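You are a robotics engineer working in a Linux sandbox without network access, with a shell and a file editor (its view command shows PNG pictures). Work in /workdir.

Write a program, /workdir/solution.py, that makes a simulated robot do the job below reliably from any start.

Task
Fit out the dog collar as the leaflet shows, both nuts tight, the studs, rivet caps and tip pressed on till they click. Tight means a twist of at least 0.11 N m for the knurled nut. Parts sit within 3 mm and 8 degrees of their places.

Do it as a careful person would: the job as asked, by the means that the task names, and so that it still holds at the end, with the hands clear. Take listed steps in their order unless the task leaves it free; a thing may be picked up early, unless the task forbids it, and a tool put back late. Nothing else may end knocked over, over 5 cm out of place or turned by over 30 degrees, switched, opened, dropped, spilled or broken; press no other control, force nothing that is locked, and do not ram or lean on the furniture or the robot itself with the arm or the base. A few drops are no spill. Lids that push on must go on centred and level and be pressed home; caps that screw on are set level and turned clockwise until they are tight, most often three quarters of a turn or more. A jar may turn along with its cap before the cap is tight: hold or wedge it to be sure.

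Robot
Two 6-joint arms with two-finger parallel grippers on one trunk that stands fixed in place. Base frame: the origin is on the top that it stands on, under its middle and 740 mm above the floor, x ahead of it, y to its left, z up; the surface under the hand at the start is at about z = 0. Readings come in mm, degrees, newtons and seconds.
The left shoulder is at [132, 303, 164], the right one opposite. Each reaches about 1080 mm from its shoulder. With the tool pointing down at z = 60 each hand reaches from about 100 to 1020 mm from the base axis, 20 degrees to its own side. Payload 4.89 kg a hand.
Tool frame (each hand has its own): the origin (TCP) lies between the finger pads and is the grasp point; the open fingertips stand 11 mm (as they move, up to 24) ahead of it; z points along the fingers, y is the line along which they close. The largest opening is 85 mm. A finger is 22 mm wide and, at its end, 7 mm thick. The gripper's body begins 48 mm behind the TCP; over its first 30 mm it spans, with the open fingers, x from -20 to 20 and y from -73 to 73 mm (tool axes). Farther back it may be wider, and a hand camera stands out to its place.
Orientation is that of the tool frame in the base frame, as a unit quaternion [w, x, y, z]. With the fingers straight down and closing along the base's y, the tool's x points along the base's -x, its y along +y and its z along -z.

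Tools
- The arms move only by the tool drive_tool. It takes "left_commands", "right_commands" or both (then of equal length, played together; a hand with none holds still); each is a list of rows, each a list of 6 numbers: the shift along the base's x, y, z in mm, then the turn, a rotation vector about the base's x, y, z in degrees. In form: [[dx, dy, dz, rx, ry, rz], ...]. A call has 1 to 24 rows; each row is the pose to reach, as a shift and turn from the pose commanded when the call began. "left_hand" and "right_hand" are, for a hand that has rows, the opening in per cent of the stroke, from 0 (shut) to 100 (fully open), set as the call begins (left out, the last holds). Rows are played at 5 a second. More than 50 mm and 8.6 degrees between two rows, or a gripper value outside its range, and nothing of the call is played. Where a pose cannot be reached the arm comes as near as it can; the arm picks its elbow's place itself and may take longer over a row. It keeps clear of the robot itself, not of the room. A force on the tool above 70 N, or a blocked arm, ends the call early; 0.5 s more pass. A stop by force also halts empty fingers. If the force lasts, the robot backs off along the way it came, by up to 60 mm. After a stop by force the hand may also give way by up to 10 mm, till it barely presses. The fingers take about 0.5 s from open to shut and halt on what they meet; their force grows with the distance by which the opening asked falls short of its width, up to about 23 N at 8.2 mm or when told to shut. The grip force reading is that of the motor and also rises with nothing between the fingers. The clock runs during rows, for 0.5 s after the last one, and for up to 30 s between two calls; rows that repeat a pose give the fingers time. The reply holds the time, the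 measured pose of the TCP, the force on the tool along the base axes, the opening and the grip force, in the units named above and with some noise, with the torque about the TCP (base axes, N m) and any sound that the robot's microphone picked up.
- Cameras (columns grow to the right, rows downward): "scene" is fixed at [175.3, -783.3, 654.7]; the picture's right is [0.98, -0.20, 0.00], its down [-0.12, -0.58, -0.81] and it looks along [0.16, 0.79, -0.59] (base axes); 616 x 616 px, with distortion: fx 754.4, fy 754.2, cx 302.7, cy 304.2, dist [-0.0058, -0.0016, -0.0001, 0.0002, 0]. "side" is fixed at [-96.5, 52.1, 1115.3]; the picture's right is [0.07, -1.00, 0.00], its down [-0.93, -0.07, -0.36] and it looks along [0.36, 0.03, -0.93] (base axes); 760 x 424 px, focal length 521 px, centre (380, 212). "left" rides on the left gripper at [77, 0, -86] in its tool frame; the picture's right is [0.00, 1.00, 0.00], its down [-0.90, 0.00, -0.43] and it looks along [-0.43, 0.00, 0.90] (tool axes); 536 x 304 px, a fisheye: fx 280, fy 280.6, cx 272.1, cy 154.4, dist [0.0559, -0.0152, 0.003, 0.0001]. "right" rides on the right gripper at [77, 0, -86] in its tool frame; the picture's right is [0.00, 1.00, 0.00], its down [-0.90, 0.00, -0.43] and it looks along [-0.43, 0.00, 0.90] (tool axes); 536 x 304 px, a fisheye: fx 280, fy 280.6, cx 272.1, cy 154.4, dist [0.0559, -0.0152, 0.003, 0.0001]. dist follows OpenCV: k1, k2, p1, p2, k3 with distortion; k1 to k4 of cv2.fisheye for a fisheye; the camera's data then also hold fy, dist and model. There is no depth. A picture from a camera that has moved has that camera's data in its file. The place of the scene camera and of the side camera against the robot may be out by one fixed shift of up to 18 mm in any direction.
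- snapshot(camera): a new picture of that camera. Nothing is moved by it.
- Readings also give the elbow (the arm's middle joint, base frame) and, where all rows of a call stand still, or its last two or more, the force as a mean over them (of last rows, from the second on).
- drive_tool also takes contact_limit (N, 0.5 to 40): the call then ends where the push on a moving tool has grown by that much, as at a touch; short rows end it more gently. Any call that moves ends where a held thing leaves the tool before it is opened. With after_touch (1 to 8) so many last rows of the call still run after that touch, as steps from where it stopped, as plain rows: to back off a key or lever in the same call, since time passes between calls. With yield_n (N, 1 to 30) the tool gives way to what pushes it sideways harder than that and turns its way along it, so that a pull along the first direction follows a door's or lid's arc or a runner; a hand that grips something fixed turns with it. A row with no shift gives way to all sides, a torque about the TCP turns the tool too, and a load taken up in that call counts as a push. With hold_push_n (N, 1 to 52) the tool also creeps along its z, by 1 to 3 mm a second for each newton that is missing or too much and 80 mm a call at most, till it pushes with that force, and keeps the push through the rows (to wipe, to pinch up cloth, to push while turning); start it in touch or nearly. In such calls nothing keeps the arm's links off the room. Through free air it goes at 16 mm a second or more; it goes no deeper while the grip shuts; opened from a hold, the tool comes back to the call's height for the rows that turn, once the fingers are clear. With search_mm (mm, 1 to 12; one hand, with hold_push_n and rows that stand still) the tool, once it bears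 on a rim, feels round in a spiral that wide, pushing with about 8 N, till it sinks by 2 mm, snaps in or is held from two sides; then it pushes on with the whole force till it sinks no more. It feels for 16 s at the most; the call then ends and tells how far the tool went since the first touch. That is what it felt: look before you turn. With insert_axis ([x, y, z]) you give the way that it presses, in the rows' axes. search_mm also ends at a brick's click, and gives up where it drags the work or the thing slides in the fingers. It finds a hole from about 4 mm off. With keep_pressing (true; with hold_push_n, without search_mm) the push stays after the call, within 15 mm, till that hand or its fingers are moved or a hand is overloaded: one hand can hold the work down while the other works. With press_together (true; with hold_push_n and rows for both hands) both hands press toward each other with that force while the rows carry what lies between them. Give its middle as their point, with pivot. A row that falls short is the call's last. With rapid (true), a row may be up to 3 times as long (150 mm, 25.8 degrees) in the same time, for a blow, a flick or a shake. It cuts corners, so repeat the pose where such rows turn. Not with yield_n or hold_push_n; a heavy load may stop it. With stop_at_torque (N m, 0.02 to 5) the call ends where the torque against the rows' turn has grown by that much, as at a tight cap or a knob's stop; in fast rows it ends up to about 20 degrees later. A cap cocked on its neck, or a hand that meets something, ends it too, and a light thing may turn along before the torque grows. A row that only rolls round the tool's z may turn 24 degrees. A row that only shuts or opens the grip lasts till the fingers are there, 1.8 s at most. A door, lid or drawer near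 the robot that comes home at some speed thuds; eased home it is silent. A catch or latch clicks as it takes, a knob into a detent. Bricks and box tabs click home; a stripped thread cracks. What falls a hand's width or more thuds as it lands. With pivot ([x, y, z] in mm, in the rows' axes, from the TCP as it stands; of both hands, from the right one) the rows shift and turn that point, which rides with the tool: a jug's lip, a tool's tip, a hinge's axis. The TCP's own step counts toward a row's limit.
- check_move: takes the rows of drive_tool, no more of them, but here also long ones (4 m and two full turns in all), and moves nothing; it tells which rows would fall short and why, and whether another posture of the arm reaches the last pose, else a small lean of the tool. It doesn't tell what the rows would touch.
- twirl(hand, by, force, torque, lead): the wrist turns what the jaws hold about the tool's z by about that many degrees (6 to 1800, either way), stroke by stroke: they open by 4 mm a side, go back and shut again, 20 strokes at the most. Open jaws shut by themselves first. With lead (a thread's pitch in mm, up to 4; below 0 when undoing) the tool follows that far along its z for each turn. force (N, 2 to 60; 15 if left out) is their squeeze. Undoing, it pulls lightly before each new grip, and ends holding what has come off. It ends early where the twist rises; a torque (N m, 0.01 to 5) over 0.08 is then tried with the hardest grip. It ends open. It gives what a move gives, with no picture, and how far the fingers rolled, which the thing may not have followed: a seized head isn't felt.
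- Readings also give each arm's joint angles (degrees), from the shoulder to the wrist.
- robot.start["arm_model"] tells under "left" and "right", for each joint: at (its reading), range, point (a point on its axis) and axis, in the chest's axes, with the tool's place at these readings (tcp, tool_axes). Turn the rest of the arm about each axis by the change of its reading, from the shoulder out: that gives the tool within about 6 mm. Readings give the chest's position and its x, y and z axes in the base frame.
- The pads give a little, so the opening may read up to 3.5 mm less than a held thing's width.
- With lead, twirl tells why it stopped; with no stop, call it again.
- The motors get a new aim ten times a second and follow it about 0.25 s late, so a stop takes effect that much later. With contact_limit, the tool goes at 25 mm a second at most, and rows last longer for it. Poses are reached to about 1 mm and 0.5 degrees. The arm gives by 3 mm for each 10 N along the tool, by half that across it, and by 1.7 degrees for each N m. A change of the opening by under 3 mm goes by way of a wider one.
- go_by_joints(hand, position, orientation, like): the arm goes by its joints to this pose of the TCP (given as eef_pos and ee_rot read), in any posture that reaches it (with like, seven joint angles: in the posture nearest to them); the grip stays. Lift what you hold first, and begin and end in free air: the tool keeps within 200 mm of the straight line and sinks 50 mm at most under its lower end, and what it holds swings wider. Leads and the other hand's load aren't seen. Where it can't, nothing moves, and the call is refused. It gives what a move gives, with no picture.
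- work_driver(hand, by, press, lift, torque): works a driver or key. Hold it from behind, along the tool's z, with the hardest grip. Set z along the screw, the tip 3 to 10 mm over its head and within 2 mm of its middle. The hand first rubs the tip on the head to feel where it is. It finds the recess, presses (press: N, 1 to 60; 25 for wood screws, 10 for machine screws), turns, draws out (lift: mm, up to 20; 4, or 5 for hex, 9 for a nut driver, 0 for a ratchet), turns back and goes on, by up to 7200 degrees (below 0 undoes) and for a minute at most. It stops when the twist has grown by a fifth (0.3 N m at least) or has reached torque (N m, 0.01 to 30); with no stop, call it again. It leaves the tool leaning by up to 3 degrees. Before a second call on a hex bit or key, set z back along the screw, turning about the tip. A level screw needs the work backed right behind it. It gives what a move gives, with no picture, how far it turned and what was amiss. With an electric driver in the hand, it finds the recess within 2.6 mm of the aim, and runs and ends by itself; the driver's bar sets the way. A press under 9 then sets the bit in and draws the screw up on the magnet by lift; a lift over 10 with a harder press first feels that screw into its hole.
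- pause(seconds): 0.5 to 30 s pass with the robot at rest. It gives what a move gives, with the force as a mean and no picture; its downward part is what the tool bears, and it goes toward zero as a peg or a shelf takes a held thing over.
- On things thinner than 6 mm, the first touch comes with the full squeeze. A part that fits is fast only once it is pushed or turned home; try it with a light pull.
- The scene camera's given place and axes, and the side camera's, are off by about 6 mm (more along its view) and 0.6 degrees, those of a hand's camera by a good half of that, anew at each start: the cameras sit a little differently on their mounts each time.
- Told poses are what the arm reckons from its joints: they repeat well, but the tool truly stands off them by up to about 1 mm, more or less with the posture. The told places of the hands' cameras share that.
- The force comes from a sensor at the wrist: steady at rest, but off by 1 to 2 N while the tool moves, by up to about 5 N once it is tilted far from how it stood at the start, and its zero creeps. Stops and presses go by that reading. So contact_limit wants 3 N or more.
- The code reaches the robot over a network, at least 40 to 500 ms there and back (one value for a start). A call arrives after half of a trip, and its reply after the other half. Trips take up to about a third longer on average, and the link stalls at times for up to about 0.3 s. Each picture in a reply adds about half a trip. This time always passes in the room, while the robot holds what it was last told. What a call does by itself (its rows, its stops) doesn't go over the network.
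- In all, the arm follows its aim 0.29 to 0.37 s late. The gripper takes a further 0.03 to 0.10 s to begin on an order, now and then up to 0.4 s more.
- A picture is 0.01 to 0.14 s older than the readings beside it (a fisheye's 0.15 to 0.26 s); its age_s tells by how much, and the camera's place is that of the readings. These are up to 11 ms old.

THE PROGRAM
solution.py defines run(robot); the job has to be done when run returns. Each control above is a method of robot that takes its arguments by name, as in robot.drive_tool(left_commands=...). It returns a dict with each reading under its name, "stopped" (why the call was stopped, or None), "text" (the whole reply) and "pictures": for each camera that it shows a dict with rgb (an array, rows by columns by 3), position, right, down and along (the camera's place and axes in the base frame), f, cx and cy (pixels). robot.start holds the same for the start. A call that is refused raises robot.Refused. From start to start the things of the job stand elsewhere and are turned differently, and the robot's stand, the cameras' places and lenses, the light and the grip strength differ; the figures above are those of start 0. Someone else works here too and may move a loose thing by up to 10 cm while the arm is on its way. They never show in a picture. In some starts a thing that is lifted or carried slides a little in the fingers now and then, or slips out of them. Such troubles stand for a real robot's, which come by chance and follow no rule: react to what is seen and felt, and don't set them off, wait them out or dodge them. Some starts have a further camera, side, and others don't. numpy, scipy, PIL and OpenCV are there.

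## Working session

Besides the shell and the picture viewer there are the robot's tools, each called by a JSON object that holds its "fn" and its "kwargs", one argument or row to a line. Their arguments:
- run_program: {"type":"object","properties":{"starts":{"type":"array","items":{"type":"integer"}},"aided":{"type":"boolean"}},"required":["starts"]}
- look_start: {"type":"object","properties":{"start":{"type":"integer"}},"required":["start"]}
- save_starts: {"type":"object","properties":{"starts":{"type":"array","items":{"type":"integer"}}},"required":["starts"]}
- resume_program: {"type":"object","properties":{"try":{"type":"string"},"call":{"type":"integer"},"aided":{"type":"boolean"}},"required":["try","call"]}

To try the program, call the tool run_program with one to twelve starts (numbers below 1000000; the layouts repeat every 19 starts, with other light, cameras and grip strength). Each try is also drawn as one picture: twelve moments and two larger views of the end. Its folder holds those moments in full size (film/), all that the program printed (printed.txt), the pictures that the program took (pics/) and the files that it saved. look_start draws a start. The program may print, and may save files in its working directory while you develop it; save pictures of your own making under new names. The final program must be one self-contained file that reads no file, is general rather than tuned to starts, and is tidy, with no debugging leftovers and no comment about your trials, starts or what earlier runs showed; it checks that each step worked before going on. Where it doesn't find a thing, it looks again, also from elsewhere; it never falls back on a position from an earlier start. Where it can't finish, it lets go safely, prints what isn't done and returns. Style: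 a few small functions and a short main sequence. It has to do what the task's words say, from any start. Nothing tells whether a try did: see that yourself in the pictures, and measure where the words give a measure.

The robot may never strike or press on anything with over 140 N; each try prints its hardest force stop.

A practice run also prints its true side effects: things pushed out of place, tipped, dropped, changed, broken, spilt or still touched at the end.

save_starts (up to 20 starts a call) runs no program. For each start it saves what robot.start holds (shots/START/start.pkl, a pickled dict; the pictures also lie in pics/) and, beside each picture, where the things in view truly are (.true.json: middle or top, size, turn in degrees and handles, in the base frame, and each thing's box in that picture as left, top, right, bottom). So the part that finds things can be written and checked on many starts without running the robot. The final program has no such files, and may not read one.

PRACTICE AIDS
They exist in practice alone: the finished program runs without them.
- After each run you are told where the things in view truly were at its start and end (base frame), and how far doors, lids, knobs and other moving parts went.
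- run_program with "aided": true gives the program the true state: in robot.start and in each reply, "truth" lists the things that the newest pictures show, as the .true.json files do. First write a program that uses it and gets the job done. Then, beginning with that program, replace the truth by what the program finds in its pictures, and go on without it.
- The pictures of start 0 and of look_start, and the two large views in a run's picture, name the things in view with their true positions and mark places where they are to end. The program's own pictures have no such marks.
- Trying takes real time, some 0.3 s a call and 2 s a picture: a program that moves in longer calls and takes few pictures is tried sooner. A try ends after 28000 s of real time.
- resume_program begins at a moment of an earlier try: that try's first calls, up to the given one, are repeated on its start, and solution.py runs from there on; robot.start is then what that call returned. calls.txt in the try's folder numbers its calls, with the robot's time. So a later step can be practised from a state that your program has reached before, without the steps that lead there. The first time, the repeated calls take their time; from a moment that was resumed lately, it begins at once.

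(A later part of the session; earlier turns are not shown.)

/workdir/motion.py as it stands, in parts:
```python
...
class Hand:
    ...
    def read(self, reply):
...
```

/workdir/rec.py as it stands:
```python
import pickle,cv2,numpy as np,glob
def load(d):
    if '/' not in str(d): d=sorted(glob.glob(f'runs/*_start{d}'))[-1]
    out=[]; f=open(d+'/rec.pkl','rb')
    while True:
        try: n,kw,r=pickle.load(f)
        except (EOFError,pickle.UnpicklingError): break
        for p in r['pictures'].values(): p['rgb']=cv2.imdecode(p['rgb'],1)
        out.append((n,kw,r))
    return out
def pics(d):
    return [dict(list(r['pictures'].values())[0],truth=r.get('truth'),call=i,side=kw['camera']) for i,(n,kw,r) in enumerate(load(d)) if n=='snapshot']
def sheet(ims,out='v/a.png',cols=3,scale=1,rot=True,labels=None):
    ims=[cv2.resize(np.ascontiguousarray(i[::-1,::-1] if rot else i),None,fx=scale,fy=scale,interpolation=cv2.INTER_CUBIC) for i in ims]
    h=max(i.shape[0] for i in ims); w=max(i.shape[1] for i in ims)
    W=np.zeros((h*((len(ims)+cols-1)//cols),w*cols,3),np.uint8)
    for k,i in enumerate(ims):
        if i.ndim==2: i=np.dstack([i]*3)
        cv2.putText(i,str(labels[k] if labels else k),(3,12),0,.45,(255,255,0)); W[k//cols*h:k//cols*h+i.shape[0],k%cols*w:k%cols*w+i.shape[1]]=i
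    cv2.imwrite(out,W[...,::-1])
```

```bash
cd /workdir && for d in runs/02[0-6]_*; do l=$(grep "SEATED strap tip" $d/log.txt | tail -1); [ -n "$l" ] && echo "${d:5} top=$(awk '/===== strap tip/,0' $d/log.txt | grep -c 'LOWERED 22') $(awk '/===== strap tip/,0' $d/log.txt | grep SEARCHED | tail -1 | cut -c9-) | ${l:17}" ; done | sed 's/TRUE strap tip//' | cut -c1-210
```

```text
020_start105 top=1  [-0.24, -1.78, 2.29, 0.16, -0.49] False | True 0.69 [0.5, -0.23, -0.13] [394.36, -299.57, 16.12, -90.02, 0.0]  [395.0, -305.0, 18.0] yaw -90.0 tilt 0 [12.0, 25.0]
020_start111 top=0  [-1.29, -1.65, 1.92, -0.54, -0.07] True | True 0.56 [-0.11, -0.88, -0.51] [394.53, -300.28, 16.39, -90.08, 0.0]  [394.0, -305.0, 19.0] yaw -90.0 tilt 1 [12.0, 25.0]
020_start112 top=0  [-0.24, 1.1, 1.12, -0.0, -1.86] True | True 0.6 [0.29, -0.77, -0.22] [394.1, -300.04, 16.55, -89.97, 0.0]  [394.0, -303.0, 19.0] yaw -90.0 tilt 2 [13.0, 26.0]
020_start113 top=0  [-0.43, -1.55, -0.42, -0.28, -0.08] True | True 0.84 [-0.41, -0.55, 0.54] [294.42, -150.22, 16.79, -90.11, 0.0]  [294.0, -155.0, 19.0] yaw -90.0 tilt 1 [12.0, 25.0]
020_start114 top=1  [-0.3, -1.55, 2.14, -0.29, -0.49] False | True 0.86 [-0.37, -0.84, -0.13] [344.62, -199.75, 16.09, -90.01, 0.0]  [345.0, -205.0, 18.0] yaw -90.0 tilt 0 [12.0, 25.0]
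020_start116 top=0  [-0.21, 1.82, -1.06, -0.04, 2.19] True | True 0.81 [-0.12, 0.77, -0.57] [394.56, -300.38, 17.34, -90.06, 0.0]  [394.0, -303.0, 19.0] yaw -90.0 tilt 2 [12.0, 26.0]
020_start118 top=0  [0.14, 0.54, -0.93, -0.69, 0.24] True | True 0.71 [0.06, -0.12, -1.94] [395.6, -400.34, 17.84, -89.98, 0.0]  [395.0, -405.0, 19.0] yaw -90.0 tilt 1 [13.0, 25.0]
021_start108 top=0  [0.01, -1.48, 0.03, -0.23, 0.41] True | True 0.66 [-0.13, 0.23, -0.14] [294.38, -200.54, 15.95, -90.01, 0.0]  [294.0, -205.0, 19.0] yaw -90.0 tilt 1 [12.0, 25.0]
021_start115 top=0  [0.64, -0.49, 0.24, 0.08, -0.24] True | True 0.57 [0.44, -0.46, 0.49] [345.44, -198.55, 16.87, -90.06, 0.0]  [345.0, -203.0, 19.0] yaw -90.0 tilt 1 [12.0, 25.0]
021_start119 top=1  [-1.88, 2.12, 2.02, -0.47, 0.4] False | True 0.84 [-0.27, 0.34, -0.36] [295.08, -199.56, 16.13, -90.03, 0.0]  [295.0, -203.0, 18.0] yaw -91.0 tilt 0 [12.0, 24.0]
021_start122 top=0  [-0.02, -0.69, 1.24, 0.66, -0.08] True | True 0.5 [0.31, -0.73, -0.46] [294.72, -198.54, 16.36, -89.98, 0.0]  [295.0, -203.0, 20.0] yaw -90.0 tilt 0 [13.0, 26.0]
021_start124 top=0  [-0.46, 1.92, -0.39, 0.16, 2.03] True | True 0.68 [0.04, 1.3, -0.41] [393.95, -299.8, 17.98, -89.98, 0.0]  [394.0, -303.0, 20.0] yaw -90.0 tilt 3 [12.0, 27.0]
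021_start125 top=1  [-0.32, 2.15, 2.74, -0.23, -1.22] False | True 0.57 [0.45, 0.32, -0.35] [394.39, -250.25, 15.95, -90.01, 0.0]  [395.0, -253.0, 18.0] yaw -90.0 tilt 0 [12.0, 25.0]
021_start127 top=1  [-0.66, 1.43, 2.45, -0.5, -0.16] False | True 0.63 [0.47, 0.01, -0.42] [293.74, -200.54, 15.98, -90.04, 0.0]  [295.0, -203.0, 18.0] yaw -90.0 tilt 0 [12.0, 25.0]
022_start120 top=0  [0.33, -0.3, -0.17, -0.63, -0.41] True | True 0.67 [-0.13, -0.54, -0.56] [395.38, -500.13, 17.24, -90.03, 0.0]  [395.0, -504.0, 19.0] yaw -90.0 tilt 1 [12.0, 25.0]
022_start126 top=0  [-0.2, -0.02, -0.28, 0.05, 0.65] True | True 0.75 [-0.12, 0.94, -0.32] [393.36, -249.47, 17.42, -90.12, 0.0]  [394.0, -253.0, 20.0] yaw -90.0 tilt 3 [12.0, 27.0]
022_start128 top=0  [0.55, -0.1, 0.21, -0.4, -0.57] True | True 0.67 [0.56, 0.04, 0.46] [344.96, -249.81, 16.97, -90.12, 0.0]  [346.0, -253.0, 19.0] yaw -90.0 tilt 0 [13.0, 25.0]
022_start130 top=0  [-1.25, 0.3, 0.18, -0.79, -0.72] True | True 0.71 [-0.74, -0.08, -1.12] [394.72, -300.6, 16.73, -89.95, 0.0]  [394.0, -304.0, 19.0] yaw -91.0 tilt 2 [12.0, 26.0]
022_start133 top=1  [-1.05, -1.95, 2.23, -0.38, -1.06] False | True 0.87 [0.25, -0.78, -0.93] [345.31, -198.98, 16.35, -89.95, 0.0]  [345.0, -204.0, 18.0] yaw -91.0 tilt 0 [12.0, 25.0]
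022_start142 top=1  [-0.4, 0.5, 2.54, -0.98, 0.97] False | True 0.85 [-0.07, 0.44, -0.43] [394.72, -199.63, 16.26, -89.98, 0.0]  [395.0, -203.0, 18.0] yaw -91.0 tilt 0 [12.0, 24.0]
022_start161 top=1  [1.35, -0.83, 2.53, 0.34, -0.16] False | True 0.82 [1.11, -0.91, 0.08] [394.52, -200.09, 16.35, -89.99, 0.0]  [396.0, -205.0, 18.0] yaw -89.0 tilt 0 [12.0, 24.0]
024_start163 top=0  [0.47, 0.43, -0.44, -0.31, -0.08] True | True 0.78 [-0.0, -0.47, -0.56] [394.75, -250.64, 16.98, -90.0, 0.0]  [395.0, -254.0, 19.0] yaw -90.0 tilt 0 [12.0, 25.0]
024_start164 top=1  [-0.16, 0.84, 1.99, -0.02, 0.73] False | True 0.89 [-0.33, 0.64, -0.04] [394.73, -250.12, 16.35, -90.04, 0.0]  [395.0, -253.0, 18.0] yaw -90.0 tilt 0 [12.0, 25.0]
024_start165 top=1  | False 0.46 [1.41, -1.29, 0.2] [295.24, -199.65, 16.57, -89.98, 0.0]  [296.0, -204.0, 17.0] yaw -91.0 tilt 11 [8.0, 26.0]
024_start167 top=1  [1.37, -0.12, 1.66, 0.27, 0.56] False | True 0.9 [0.13, -0.83, 0.16] [395.35, -399.04, 16.58, -89.95, 0.0]  [395.0, -404.0, 18.0] yaw -90.0 tilt 0 [12.0, 25.0]
024_start168 top=0  [-1.61, -1.94, 0.63, -1.32, 0.99] True | True 0.64 [-0.74, -0.51, -2.39] [396.3, -299.84, 16.46, -89.92, 0.0]  [394.0, -305.0, 19.0] yaw -92.0 tilt 1 [12.0, 25.0]
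025_start172 top=0  [1.94, -1.47, 0.32, 0.16, 0.49] True | True 0.57 [0.79, -0.48, -1.0] [344.56, -200.12, 16.42, -89.95, 0.0]  [345.0, -205.0, 19.0] yaw -91.0 tilt 0 [13.0, 25.0]
025_start174 top=1  [-0.13, 1.91, 1.39, -0.39, 0.16] False | True 0.87 [-0.17, -0.01, 0.05] [394.33, -200.29, 16.21, -90.03, 0.0]  [395.0, -203.0, 18.0] yaw -90.0 tilt 0 [12.0, 25.0]
025_start177 top=0  [0.18, -0.17, 0.75, -0.16, 0.0] True | True 0.7 [-0.01, 0.11, -0.04] [394.7, -501.02, 16.17, -89.98, 0.0]  [395.0, -504.0, 19.0] yaw -90.0 tilt 0 [13.0, 25.0]
026_start179 top=1  [1.22, -2.45, 3.93, 0.66, 0.65] False | True 0.55 [0.46, 0.34, 0.32] [295.14, -200.39, 16.53, -89.99, 0.0]  [296.0, -205.0, 18.0] yaw -90.0 tilt 0 [12.0, 25.0]
026_start180 top=0  [-0.4, -1.36, 1.52, -0.31, 0.72] True | True 0.95 [-0.23, -0.38, 0.28] [394.68, -200.28, 16.66, -90.01, 0.0]  [395.0, -205.0, 19.0] yaw -90.0 tilt 2 [12.0, 26.0]
026_start181 top=1  [1.0, -1.44, 2.24, -0.64, 0.0] False | True 0.93 [0.55, -1.0, -0.67] [395.31, -300.06, 17.15, -90.0, 0.0]  [395.0, -305.0, 18.0] yaw -91.0 tilt 0 [12.0, 24.0]
026_start182 top=0  [0.17, -0.21, 0.62, 0.1, -0.65] True | True 0.62 [0.71, -0.59, 0.01] [395.14, -249.11, 16.75, -90.04, 0.0]  [396.0, -253.0, 19.0] yaw -90.0 tilt 1 [12.0, 25.0]
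026_start183 top=1  [0.69, 1.19, 2.23, -0.64, -0.16] False | True 0.86 [0.45, 0.34, -0.23] [395.18, -249.73, 16.28, -90.0, 0.0]  [396.0, -253.0, 18.0] yaw -90.0 tilt 0 [12.0, 25.0]
026_start184 top=1  [-0.96, 1.08, 3.36, 0.11, -0.57] False | True 0.63 [0.38, 0.38, 0.09] [294.55, -200.11, 16.0, -89.94, 0.0]  [295.0, -203.0, 18.0] yaw -90.0 tilt 0 [12.0, 25.0]
026_start185 top=1  [1.64, 1.41, 2.76, 0.32, -0.97] False | True 0.64 [0.73, 0.47, 0.26] [344.38, -250.05, 16.22, -90.27, 0.0]  [346.0, -253.0, 18.0] yaw -90.0 tilt 0 [12.0, 25.0]
026_start186 top=1  [1.51, -1.02, 2.39, -0.13, 0.49] False | True 0.91 [0.55, -0.75, -0.08] [394.5, -399.73, 16.62, -90.03, 0.0]  [396.0, -404.0, 18.0] yaw -90.0 tilt 0 [12.0, 25.0]
026_start187 top=1  [0.63, -1.73, 3.98, -0.35, 0.73] False | True 0.67 [0.57, -0.58, -0.12] [395.49, -301.05, 17.01, -90.23, 0.0]  [395.0, -305.0, 18.0] yaw -90.0 tilt 0 [12.0, 25.0]
026_start188 top=1  [0.51, -1.13, 3.33, 0.17, 0.73] False | True 0.83 [0.83, -1.27, 0.13] [395.13, -300.2, 16.29, -90.16, 0.0]  [396.0, -305.0, 18.0] yaw -90.0 tilt 0 [12.0, 25.0]
026_start189 top=0  [-1.39, 4.33, 0.07, 0.14, 1.3] True | True 0.86 [-0.15, 1.32, 0.08] [295.1, -150.61, 17.16, -90.13, 0.0]  [294.0, -153.0, 20.0] yaw -90.0 tilt 4 [13.0, 27.0]
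```

```bash
cd /workdir && awk '/===== rivet cap 62/,/===== teal/' runs/026_start180/log.txt | grep -v "^  #.* [0-9]* r \[" | cut -c1-200 | head -70; awk '/===== rivet cap 62/,/===== teal/' runs/026_start180/log.txt | head -24 | cut -c1-220
```

```text
===== rivet cap 62
  #291 picture 44
AGAIN ['0.29 [349. 184.   0.]', '0.12 [300. 115.   5.]', '0.12 [380. 307.  13.]', '0.12 [298. 173.   5.]']
  #293 picture 45
AGAIN ['0.29 [349. 184.   0.]', '0.13 [-90. 395.   0.]', '0.13 [243. 118.   5.]', '0.12 [245. 118.  13.]']
  #295 picture 46
AGAIN ['0.29 [349. 184.   0.]', '0.18 [289.  99.   0.]', '0.17 [315. 101.   0.]', '0.16 [245.  99.   0.]']
  #297 picture 47
AGAIN ['0.29 [349. 184.   0.]', '0.20 [288. 101.   0.]', '0.17 [315. 101.   0.]', '0.16 [245.  99.   0.]']
  #299 picture 48
AGAIN ['0.29 [349. 184.   0.]', '0.20 [288. 101.   0.]', '0.17 [315. 101.   0.]', '0.16 [245.  99.   0.]']
  #301 picture 49
AGAIN ['0.29 [349. 184.   0.]', '0.20 [288. 101.   0.]', '0.17 [315. 101.   0.]', '0.17 [244. 170.   5.]']
  #303 picture 50
AGAIN ['0.29 [349. 184.   0.]', '0.20 [288. 101.   0.]', '0.17 [315. 101.   0.]', '0.17 [244. 170.   5.]']
  #305 picture 51
AGAIN ['0.29 [349. 184.   0.]', '0.20 [288. 101.   0.]', '0.17 [315. 101.   0.]', '0.17 [244. 170.   5.]']
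  #307 picture 52
AGAIN ['0.29 [349. 184.   0.]', '0.21 [ 196. -272.    0.]', '0.20 [288. 101.   0.]', '0.17 [315. 101.   0.]']
PLAN [348.62, 184.48, 26.2, 0.0, 0.0] w12 a0 t0 cost 0.0
  #311 picture 53
LOCATE rivet cap 0.64 [350.25, 185.48, 0.0, 0.0, 0.0] TRUE rivet cap [349.0, 186.0, 5.0] yaw 154.0 tilt 0 [0.0, 10.0]
PLAN [343.49, 187.29, 26.2, -15.0, 0.0] w12 a-7 t0 cost 44.3
  #315 picture 54
LOCATE rivet cap 0.73 [349.24, 185.13, 0.0, 0.0, 0.0] TRUE rivet cap [349.0, 186.0, 5.0] yaw 154.0 tilt 0 [0.0, 10.0]
PICK FAILED the rivet cap was missed [348.62, 184.48, 0.0, 0.0, 0.0]
PLAN [196.41, -270.31, 27.12, 75.0, 15.0] w12 a0 t15 cost 15.0
  #323 picture 55
PICK FAILED no rivet cap is there [196.07, -271.56, 0.0, 0.0, 0.0]
PLAN [288.13, 101.06, 26.2, -75.0, 0.0] w12 a0 t0 cost 0.0
  #327 picture 56
PICK FAILED no rivet cap is there [288.13, 101.06, 0.0, 0.0, 0.0]
PLAN [315.04, 100.68, 26.2, 0.0, 0.0] w12 a0 t0 cost 0.0
  #331 picture 57
PICK FAILED no rivet cap is there [315.04, 100.68, 0.0, 0.0, 0.0]
PLAN [243.79, 169.98, 31.2, 75.0, 0.0] w12 a0 t0 cost 0.0
  #335 picture 58
PICK FAILED no rivet cap is there [243.79, 169.98, 5.0, 0.0, 0.0]
PLAN [245.53, 173.06, 39.2, -75.0, 0.0] w12 a0 t0 cost 0.0
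  #339 picture 59
LOCATE rivet cap 0.32 [242.94, 174.72, 13.0, 0.0, 0.0] TRUE none
PLAN [237.99, 169.77, 39.2, 45.0, 0.0] w12 a-7 t0 cost 260.4
  #343 picture 60
LOCATE rivet cap 0.27 [236.67, 164.9, 13.0, -0.89, 90.0] TRUE none
PICK FAILED no rivet cap is there [245.53, 173.06, 13.0, 0.0, 0.0]
PLAN [245.39, 99.48, 26.2, 0.0, 0.0] w12 a0 t0 cost 0.0
  #347 picture 61
PICK FAILED no rivet cap is there [245.39, 99.48, 0.0, 0.0, 0.0]
PLAN [232.65, 103.59, 26.2, 75.0, 0.0] w12 a0 t0 cost 0.0
  #351 picture 62
PICK FAILED no rivet cap is there [232.65, 103.59, 0.0, 0.0, 0.0]
  #353 picture 63
  #355 picture 64
  #357 picture 65
  #359 picture 66
  #361 picture 67
PLAN [348.46, 184.68, 26.2, -75.0, 0.0] w12 a0 t0 cost 0.0
  #365 picture 68
LOCATE rivet cap 0.69 [349.7, 185.21, 0.0, 0.0, 0.0] TRUE rivet cap [349.0, 186.0, 5.0] yaw 154.0 tilt 0 [0.0, 10.0]
PLAN [342.7, 185.21, 26.2, 0.0, 0.0] w12 a-7 t0 cost 28.5
  #369 picture 69
LOCATE rivet cap 0.71 [349.45, 185.46, 0.0, 0.0, 0.0] TRUE rivet cap [349.0, 186.0, 5.0] yaw 154.0 tilt 0 [0.0, 10.0]
  #375 picture 70
HELD rivet cap fit 0.61 [0.53, -0.22, -0.0] 0.0 [0.61, 0.56, 0.25, 0.68] [393.96, -12.36, 42.12, 90.0, 0.0] TRUE rivet cap [395.0, -13.0, 47.0] yaw -116.0 tilt 0 [42.0, 52.0]
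STRAP 0.68 [-0.24, 0.07, -0.33, 0.09, 0.02]
LOWERED 4 [-0.06, 0.31, 1.53, 0.16, -0.24] False
LOWERED 11 [0.04, 0.11, 0.43, 0.16, -0.24] True
  #382 picture 71
STRAP 0.74 [-0.33, 0.01, 0.21, 0.03, 0.03]
SEATED rivet cap True 0.6 [-0.06, 0.8, -0.03] [394.45, -12.45, 20.18, -89.97, 0.0] TRUE rivet cap [395.0, -12.0, 25.0] yaw -116.0 tilt 0 [20.0, 30.0]
===== rivet cap 62
  #290 619.9 14 r [390.3, 99.7, 250.4] 0 F [0.2, 0.7, -0.3] Mz 0.0 w 85.0 0.2 
  #291 picture 44
AGAIN ['0.29 [349. 184.   0.]', '0.12 [300. 115.   5.]', '0.12 [380. 307.  13.]', '0.12 [298. 173.   5.]']
  #292 623.3 7 r [320.1, 100.1, 250.5] 8 F [1.3, 1.0, -1.2] Mz 0.03 w 85.0 0.1 
  #293 picture 45
AGAIN ['0.29 [349. 184.   0.]', '0.13 [-90. 395.   0.]', '0.13 [243. 118.   5.]', '0.12 [245. 118.  13.]']
  #294 627.1 9 r [389.9, -150.4, 249.5] 0 F [-0.6, 0.5, -0.5] Mz -0.02 w 85.0 0.0 
  #295 picture 46
AGAIN ['0.29 [349. 184.   0.]', '0.18 [289.  99.   0.]', '0.17 [315. 101.   0.]', '0.16 [245.  99.   0.]']
  #296 630.6 7 r [320.0, -110.0, 250.2] 5 F [1.3, 0.7, -0.7] Mz 0.01 w 85.0 0.2 
  #297 picture 47
AGAIN ['0.29 [349. 184.   0.]', '0.20 [288. 101.   0.]', '0.17 [315. 101.   0.]', '0.16 [245.  99.   0.]']
  #298 635.1 13 r [389.8, 329.8, 250.2] 0 F [0.4, 0.2, 0.1] Mz -0.01 w 85.0 0.1 
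  #299 picture 48
AGAIN ['0.29 [349. 184.   0.]', '0.20 [288. 101.   0.]', '0.17 [315. 101.   0.]', '0.16 [245.  99.   0.]']
  #300 638.6 7 r [320.3, 300.3, 250.4] 9 F [1.2, 0.3, -0.5] Mz -0.04 w 85.0 0.0 
  #301 picture 49
AGAIN ['0.29 [349. 184.   0.]', '0.20 [288. 101.   0.]', '0.17 [315. 101.   0.]', '0.17 [244. 170.   5.]']
  #302 643.6 15 r [329.6, -309.3, 249.6] -1 F [0.4, 0.6, -0.6] Mz -0.01 w 85.0 0.0 
  #303 picture 50
AGAIN ['0.29 [349. 184.   0.]', '0.20 [288. 101.   0.]', '0.17 [315. 101.   0.]', '0.17 [244. 170.   5.]']
  #304 647.0 7 r [389.8, -400.1, 249.8] 0 F [0.1, 0.6, -0.4] Mz 0.01 w 85.0 0.0 
  #305 picture 51
```

```bash
cd /workdir && grep -A12 "#311 picture 53" runs/026_start180/log.txt | cut -c1-250; grep -A10 "#369 picture 69" runs/026_start180/log.txt | cut -c1-250; python3 -c "
from rec import *
P=pics('runs/026_start180'); sheet([P[i]['rgb'] for i in (53,54,68,69)],cols=2,scale=1.4)"
```

```text
  #311 picture 53
LOCATE rivet cap 0.64 [350.25, 185.48, 0.0, 0.0, 0.0] TRUE rivet cap [349.0, 186.0, 5.0] yaw 154.0 tilt 0 [0.0, 10.0]
PLAN [343.49, 187.29, 26.2, -15.0, 0.0] w12 a-7 t0 cost 44.3
  #313 661.3 4 r [343.0, 187.2, 121.2] -15 F [0.0, 0.3, 0.4] Mz 0.0 w 20.7 0.2 
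  #314 665.2 15 r [343.2, 187.2, 53.9] -15 F [0.2, 0.5, 0.7] Mz 0.0 w 20.7 0.0 
  #315 picture 54
LOCATE rivet cap 0.73 [349.24, 185.13, 0.0, 0.0, 0.0] TRUE rivet cap [349.0, 186.0, 5.0] yaw 154.0 tilt 0 [0.0, 10.0]
  #316 669.3 9 r [342.6, 187.6, 36.0] -15 F [0.6, -0.3, 1.4] Mz 0.0 w 20.7 0.0 stopped in row 8 (right hand): the force on the tool changed by as much as was asked; the commanded pose now lies on the row's lin
  #317 670.6 2 r [342.8, 186.6, 37.8] -15 F [0.0, -0.3, -0.6] Mz -0.01 w 20.7 0.1 
  #318 672.0 1 r [342.8, 186.6, 37.9] -15 F [0.0, -0.5, -0.5] Mz -0.02 w 0.0 34.2 
  #319 673.4 1 r [342.8, 186.6, 37.8] -15 F [0.2, -0.6, -0.4] Mz -0.01 w 20.7 0.2 
PICK FAILED the rivet cap was missed [348.62, 184.48, 0.0, 0.0, 0.0]
  #320 674.6 1 r [342.8, 186.6, 37.8] -15 F [0.0, -1.0, -0.4] Mz -0.01 w 20.7 0.1 
  #369 picture 69
LOCATE rivet cap 0.71 [349.45, 185.46, 0.0, 0.0, 0.0] TRUE rivet cap [349.0, 186.0, 5.0] yaw 154.0 tilt 0 [0.0, 10.0]
  #370 765.0 9 r [342.3, 185.5, 26.0] 0 F [0.1, 0.3, 0.7] Mz 0.0 w 21.1 0.1 
  #371 766.2 1 r [342.3, 185.5, 26.0] 0 F [0.3, 0.5, 0.5] Mz 0.0 w 21.1 0.2 
  #372 767.6 1 r [342.3, 185.5, 26.0] 0 F [0.3, 0.4, 0.6] Mz 0.0 w 12.1 41.8 
  #373 769.3 4 r [342.1, 185.3, 41.4] 0 F [-0.1, 0.2, -1.1] Mz -0.03 w 12.1 41.1 
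  #374 774.1 19 r [395.1, -19.6, 68.3] 90 F [-0.6, 0.3, -0.2] Mz -0.01 w 12.1 42.3 
  #375 picture 70
HELD rivet cap fit 0.61 [0.53, -0.22, -0.0] 0.0 [0.61, 0.56, 0.25, 0.68] [393.96, -12.36, 42.12, 90.0, 0.0] TRUE rivet cap [395.0, -13.0, 47.0] yaw -116.0 tilt 0 [42.0, 52.0]
STRAP 0.68 [-0.24, 0.07, -0.33, 0.09, 0.02]
  #376 776.8 5 r [395.0, -18.9, 57.3] 90 F [0.2, 0.6, -0.2] Mz 0.0 w 12.1 42.3 
```

View /workdir/v/a.png

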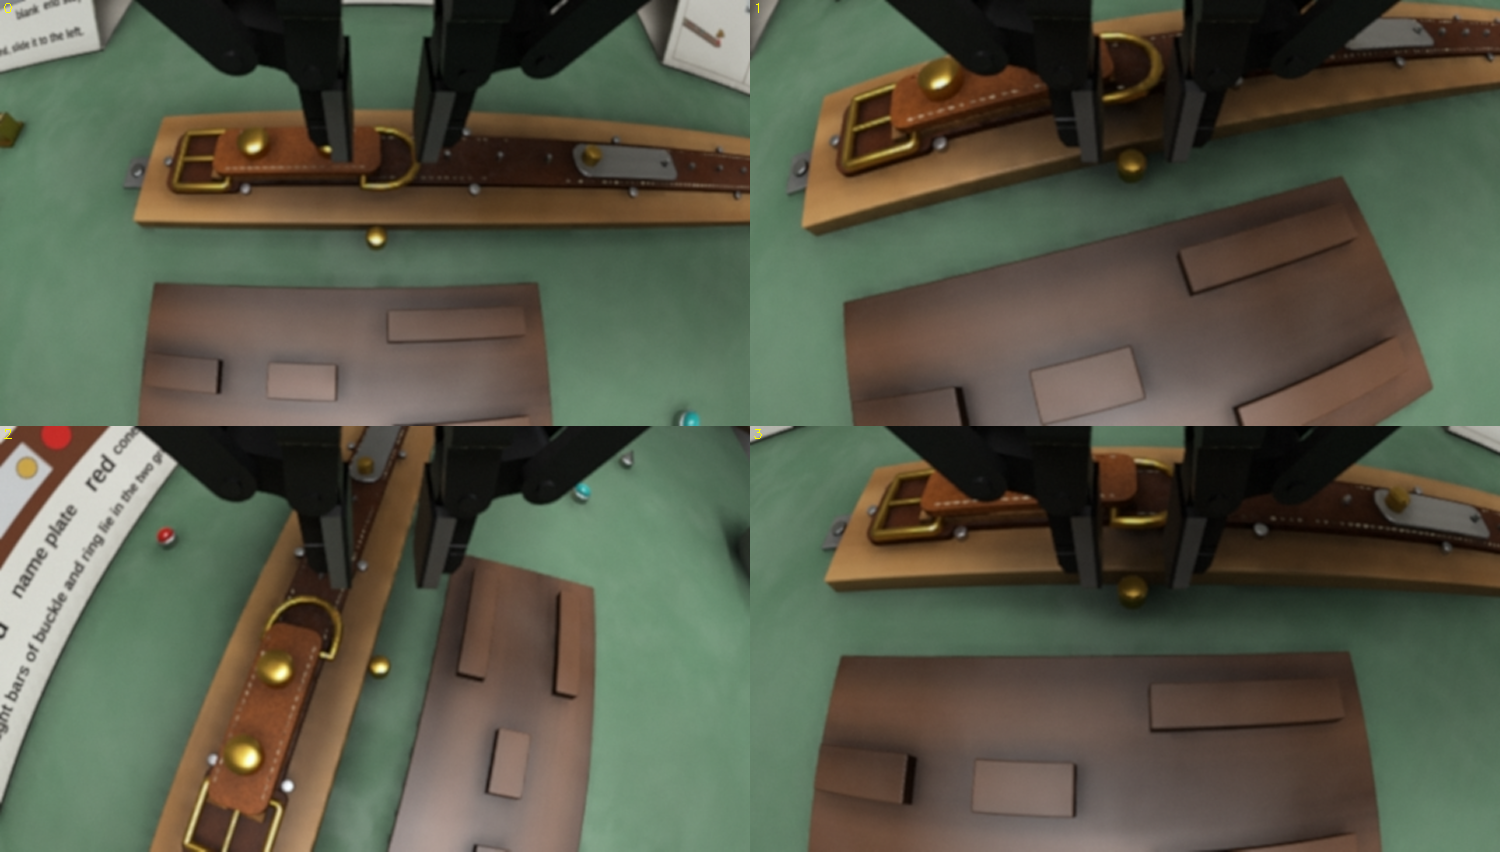

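```bash
cd /workdir && awk '/DROPPED buckle/,/===== lead ring/' runs/026_start184/log.txt | grep -v "^  #.* [0-9]* r \[" | cut -c1-170 | head -90
```

```text
DROPPED buckle [244.2, 284.9, 71.6] [195.0, 286.0, 8.0] tilt 0 uv [-237.0, -100.0]
===== buckle -239
  #46 picture 16
AGAIN ['0.53 [194. 284.   0.]', '0.36 [195. 284.   5.]', '0.34 [198. 285.  13.]', '0.23 [213. 283.   0.]']
PLAN [193.76, 284.17, 22.21, 86.02, 0.0] w44 a0 t0 cost 0.22
  #50 picture 17
LOCATE buckle 0.31 [195.14, 288.32, 0.0, 82.96, 0.0] TRUE buckle [195.0, 286.0, 8.0] yaw -95.0 tilt 0 [5.0, 10.0]
PLAN [195.14, 288.32, 22.21, 82.96, 0.0] w44 a0 t0 cost 0.16
  #54 picture 18
LOCATE buckle 0.3 [195.14, 288.77, 0.0, 85.05, 0.0] TRUE buckle [195.0, 286.0, 8.0] yaw -95.0 tilt 0 [5.0, 10.0]
PICK FAILED no buckle is there [193.76, 284.17, 0.0, 86.02, 0.0]
  #56 picture 19
AGAIN ['0.59 [194. 288.   0.]', '0.39 [196. 285.   5.]', '0.37 [197. 281.  13.]', '0.27 [212. 286.   0.]']
PLAN [194.16, 287.73, 22.21, -93.83, 0.0] w44 a0 t0 cost 0.38
  #60 picture 20
LOCATE buckle 0.22 [194.85, 284.27, 0.0, 83.09, 0.0] TRUE buckle [195.0, 286.0, 8.0] yaw -95.0 tilt 0 [5.0, 10.0]
PLAN [194.85, 284.27, 22.21, -96.91, 0.0] w44 a0 t0 cost 0.44
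  #64 picture 21
LOCATE buckle 0.18 [194.85, 282.01, 0.0, 84.78, 0.0] TRUE buckle [195.0, 286.0, 8.0] yaw -95.0 tilt 0 [5.0, 10.0]
PICK FAILED no buckle is there [194.16, 287.73, 0.0, 86.17, 0.0]
  #66 picture 22
AGAIN ['0.39 [196. 285.   5.]', '0.37 [197. 281.  13.]', '0.27 [212. 286.   0.]', '0.22 [176. 290.   0.]']
  #68 picture 23
AGAIN ['0.39 [196. 285.   5.]', '0.37 [197. 281.  13.]', '0.27 [212. 286.   0.]', '0.22 [176. 290.   0.]']
  #70 picture 24
AGAIN ['0.39 [196. 285.   5.]', '0.37 [197. 281.  13.]', '0.27 [212. 286.   0.]', '0.22 [176. 290.   0.]']
  #72 picture 25
AGAIN ['0.39 [196. 285.   5.]', '0.37 [197. 281.  13.]', '0.27 [212. 286.   0.]', '0.22 [176. 290.   0.]']
  #74 picture 26
AGAIN ['0.39 [196. 285.   5.]', '0.37 [197. 281.  13.]', '0.27 [212. 286.   0.]', '0.22 [176. 290.   0.]']
  #76 picture 27
AGAIN ['0.39 [196. 285.   5.]', '0.37 [197. 281.  13.]', '0.27 [212. 286.   0.]', '0.22 [176. 290.   0.]']
  #78 picture 28
AGAIN ['0.39 [196. 285.   5.]', '0.37 [197. 281.  13.]', '0.27 [212. 286.   0.]', '0.22 [176. 290.   0.]']
PLAN [195.64, 285.07, 25.11, 84.96, 0.0] w44 a0 t0 cost 1.7
  #82 picture 29
LOCATE buckle 0.78 [194.96, 285.07, 5.0, 85.67, 0.0] TRUE buckle [195.0, 286.0, 8.0] yaw -95.0 tilt 0 [5.0, 10.0]
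PLAN [194.96, 285.07, 25.11, 85.67, 0.0] w44 a0 t0 cost 1.71
  #86 picture 30
LOCATE buckle 0.75 [194.96, 285.51, 5.0, 85.69, 0.0] TRUE buckle [195.0, 286.0, 8.0] yaw -95.0 tilt 0 [5.0, 10.0]
LOWERED 3 [0.14, 0.19, 8.82, 0.42, 0.09] False
DRAGGED [194.96, 285.51, 5.0, 85.69, 0.0] [194.96, 357.51]
PICK FAILED the buckle was missed [195.64, 285.07, 5.0, 84.96, 0.0]
PLAN [194.24, 348.09, 24.17, -94.31, 45.0] w44 a0 t45 cost 48.39
  #109 picture 31
PICK FAILED no buckle is there [194.95, 357.4, 0.0, 85.69, 0.0]
PLAN [197.21, 280.81, 33.11, -96.98, 0.0] w44 a0 t0 cost 0.44
  #113 picture 32
PICK FAILED no buckle is there [197.21, 280.81, 13.0, 83.02, 0.0]
PLAN [211.95, 286.46, 22.21, 86.17, 0.0] w44 a0 t0 cost 1.72
  #118 picture 33
PICK FAILED no buckle is there [211.95, 286.46, 0.0, 86.17, 0.0]
PLAN [176.37, 290.27, 22.21, 86.17, 0.0] w44 a0 t0 cost 0.22
  #122 picture 34
PICK FAILED no buckle is there [176.37, 290.27, 0.0, 86.17, 0.0]
PLAN [178.84, 283.26, 33.11, -96.98, 0.0] w44 a0 t0 cost 0.44
  #127 picture 35
PICK FAILED no buckle is there [178.84, 283.26, 13.0, 83.02, 0.0]
PLAN [175.6, 287.57, 25.11, 84.96, 0.0] w44 a0 t0 cost 1.7
  #132 picture 36
PICK FAILED no buckle is there [175.6, 287.57, 5.0, 84.96, 0.0]
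PLAN [178.52, 288.39, 33.11, 82.87, 0.0] w44 a0 t0 cost 0.16
  #136 picture 37
PICK FAILED no buckle is there [178.52, 288.39, 13.0, 82.87, 0.0]
  #138 picture 38
PLAN [196.89, 331.96, 33.11, -99.34, 0.0] w44 a0 t0 cost 0.49
  #142 picture 39
LOCATE buckle 0.42 [196.21, 337.42, 13.0, 78.45, 0.0] TRUE buckle [196.0, 334.0, 3.0] yaw -100.0 tilt 0 [0.0, 5.0]
PLAN [196.07, 336.74, 33.69, -101.55, 15.0] w44 a0 t15 cost 15.53
  #148 picture 40
LOCATE buckle 0.32 [197.21, 336.42, 13.0, 78.49, 0.0] TRUE buckle [196.0, 334.0, 3.0] yaw -100.0 tilt 0 [0.0, 5.0]
PICK FAILED no buckle is there [196.89, 331.96, 13.0, 80.66, 0.0]
  #150 picture 41
PLAN [201.0, 327.17, 33.11, 82.95, 0.0] w44 a0 t0 cost 1.66
  #154 picture 42
LOCATE buckle 0.39 [195.51, 327.86, 13.0, 78.74, 0.0] TRUE buckle [196.0, 334.0, 3.0] yaw -100.0 tilt 0 [0.0, 5.0]
PLAN [195.51, 327.86, 33.11, 78.74, 0.0] w44 a0 t0 cost 1.57
  #158 picture 43
LOCATE buckle 0.29 [193.28, 325.19, 13.0, 81.19, 0.0] TRUE buckle [196.0, 334.0, 3.0] yaw -100.0 tilt 0 [0.0, 5.0]
PICK FAILED no buckle is there [201.0, 327.17, 13.0, 82.95, 0.0]
  #160 picture 44
  #162 picture 45
  #164 picture 46
  #166 picture 47
  #168 picture 48
  #170 picture 49
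  #172 picture 50
PLAN [197.02, 334.83, 33.11, 83.32, 0.0] w44 a0 t0 cost 0.17
  #176 picture 51
LOCATE buckle 0.4 [195.65, 328.67, 13.0, 78.57, 0.0] TRUE buckle [196.0, 334.0, 3.0] yaw -100.0 tilt 0 [0.0, 5.0]
```

```bash
cd /workdir && grep -A14 "#86 picture 30" runs/026_start184/log.txt | cut -c1-260; python3 -c "
from rec import *
P=pics('runs/026_start184'); sheet([P[i]['rgb'] for i in (16,29,30,31)],cols=2,scale=1.4)"
```

```text
  #86 picture 30
LOCATE buckle 0.75 [194.96, 285.51, 5.0, 85.69, 0.0] TRUE buckle [195.0, 286.0, 8.0] yaw -95.0 tilt 0 [5.0, 10.0]
  #87 201.3 9 r [195.1, 285.1, 32.9] 86 F [0.4, 0.5, 1.8] Mz -0.01 w 53.2 0.3 stopped in row 8 (right hand): the force on the tool changed by as much as was asked; the commanded pose now lies on the row's lin
  #88 202.6 2 r [195.0, 285.3, 35.0] 86 F [-0.1, -0.4, -0.1] Mz -0.02 w 53.2 0.0 
  #89 203.8 1 r [195.0, 285.3, 34.9] 86 F [0.2, 0.4, 0.0] Mz -0.02 w 30.5 0.0 
  #90 205.0 1 r [195.0, 285.3, 34.9] 86 F [-0.6, -0.1, 0.4] Mz -0.01 w 53.2 0.1 
  #91 206.7 4 r [195.2, 285.7, 59.4] 86 F [0.1, 0.5, 0.6] Mz 0.0 w 53.2 0.0 
  #92 208.1 1 r [195.1, 285.7, 59.3] 86 F [-0.3, 0.1, 0.7] Mz 0.0 w 0.0 15.0 
  #93 213.5 24 r [195.1, 285.7, 32.7] 86 F [-0.3, 0.1, 1.2] Mz 0.0 w 0.0 15.2 stopped in row 23 (right hand): the force on the tool changed by as much as was asked; the commanded pose now lies on the row's li
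LOWERED 3 [0.14, 0.19, 8.82, 0.42, 0.09] False
  #94 218.1 19 r [194.7, 357.0, 28.7] 86 F [-0.2, -0.8, 2.5] Mz -0.01 w 0.0 12.1 
  #95 219.7 4 r [195.1, 357.5, 52.9] 86 F [-0.4, -0.2, 0.0] Mz -0.02 w 0.0 15.2 
DRAGGED [194.96, 285.51, 5.0, 85.69, 0.0] [194.96, 357.51]
PICK FAILED the buckle was missed [195.64, 285.07, 5.0, 84.96, 0.0]
  #96 221.2 1 r [195.0, 357.5, 53.0] 86 F [-0.5, -0.1, -0.1] Mz -0.01 w 53.5 0.1 
```

View /workdir/v/a.png

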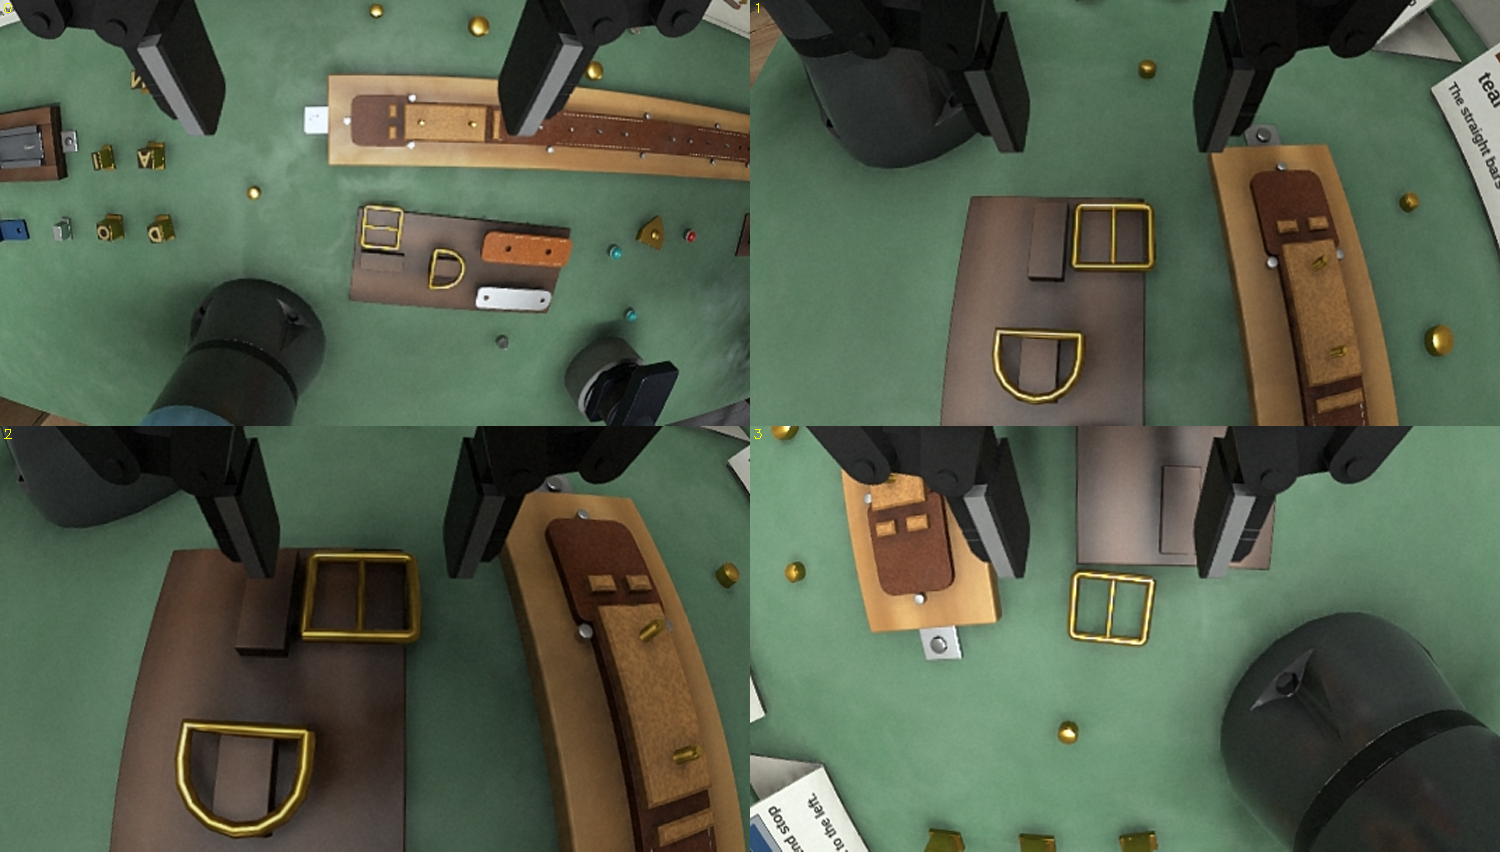

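```bash
cd /workdir && awk '/===== teal stud 155/,0' runs/026_start178/log.txt | grep -v "^  #.* [0-9]* r \[" | grep -n -B3 -A3 "TRUE stone stud \[39[0-9].0, -10" | cut -c1-170 | head -70;  awk '/===== teal stud 155/,0' runs/026_start178/log.txt | grep AGAIN | head -9; grep -B8 -A3 "DROPPED teal" runs/026_start178/log.txt | cut -c1-200 | head -14
```

```text
AGAIN ['0.18 [400.  91.  19.]', '0.17 [383.  90.  19.]']
AGAIN ['0.18 [400.  91.  19.]', '0.17 [383.  90.  19.]']
AGAIN ['0.18 [400.  91.  19.]', '0.17 [383.  90.  19.]', '0.14 [ 243. -113.    0.]', '0.14 [181. -71.   5.]']
AGAIN ['0.18 [400.  91.  19.]', '0.17 [383.  90.  19.]', '0.15 [254. -39.  13.]', '0.15 [252. -36.   5.]']
AGAIN ['0.25 [ -88. -476.    0.]', '0.18 [400.  91.  19.]', '0.17 [383.  90.  19.]', '0.15 [254. -39.  13.]']
AGAIN ['0.25 [ -88. -476.    0.]', '0.18 [398. -21.  19.]', '0.18 [400.  91.  19.]', '0.17 [383.  90.  19.]']
AGAIN ['0.25 [ -88. -476.    0.]', '0.18 [398. -21.  19.]', '0.18 [400.  91.  19.]', '0.17 [201. -17.  13.]']
AGAIN ['0.25 [ -88. -476.    0.]', '0.18 [398. -21.  19.]', '0.18 [400.  91.  19.]', '0.17 [201. -17.  13.]']
AGAIN ['0.25 [ -88. -476.    0.]', '0.18 [398. -21.  19.]', '0.18 [400.  91.  19.]', '0.17 [201. -17.  13.]']
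LOCATE teal stud 0.67 [479.94, -112.33, 0.0, 0.0, 0.0] TRUE stone stud [481.0, -113.0, 7.0] yaw 89.0 tilt 0 [0.0, 13.0]
  #468 586.6 9 r [479.6, -112.3, 26.4] 0 F [0.2, 0.4, 0.4] Mz -0.02 w 23.7 0.1 
  #469 587.5 1 r [479.6, -112.3, 26.5] 0 F [-0.2, 0.4, 0.7] Mz -0.02 w 23.7 0.1 
  #470 588.6 1 r [479.6, -112.3, 26.4] 0 F [0.0, 0.3, 0.7] Mz -0.02 w 14.7 33.0 
  #471 590.1 4 r [479.7, -112.3, 40.8] 0 F [1.1, 0.1, -0.6] Mz -0.04 w 14.7 32.9 
  #472 593.2 19 r [394.6, -77.2, 72.1] 56 F [0.6, 0.7, -0.6] Mz -0.03 w 0.0 26.3 stopped in row 13 (right hand): the held thing left the tool; the commanded pose is now the measured one
MISHAP the part slipped out of the fingers
  #473 picture 56
DROPPED teal stud [394.6, -77.2, 72.1] [395.0, -107.0, 24.0] tilt 117 uv [-43.0, 0.0]
===== teal stud -95
  #474 594.5 1 r [394.7, -77.3, 72.1] 56 F [0.3, 0.8, -0.2] Mz -0.03 w 24.0 0.1 
PLAN [496.15, -175.93, 26.19, 30.0, 0.0] w14.6 a0 t0 cost 0.0
```

```bash
cd /workdir && awk '/===== teal stud 155/,0' runs/026_start178/log.txt | grep -m1 picture; python3 -c "
from rec import *
import re
L=open('runs/026_start178/log.txt').read().split('===== teal stud 155')[1]
k=int(re.search(r'picture (\d+)',L).group(1))
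P=pics('runs/026_start178'); sheet([P[i]['rgb'] for i in (56,k-1,k,k+1,k+2,k+3)],cols=2,scale=1.4)"
```

```text
  #596 picture 77
```

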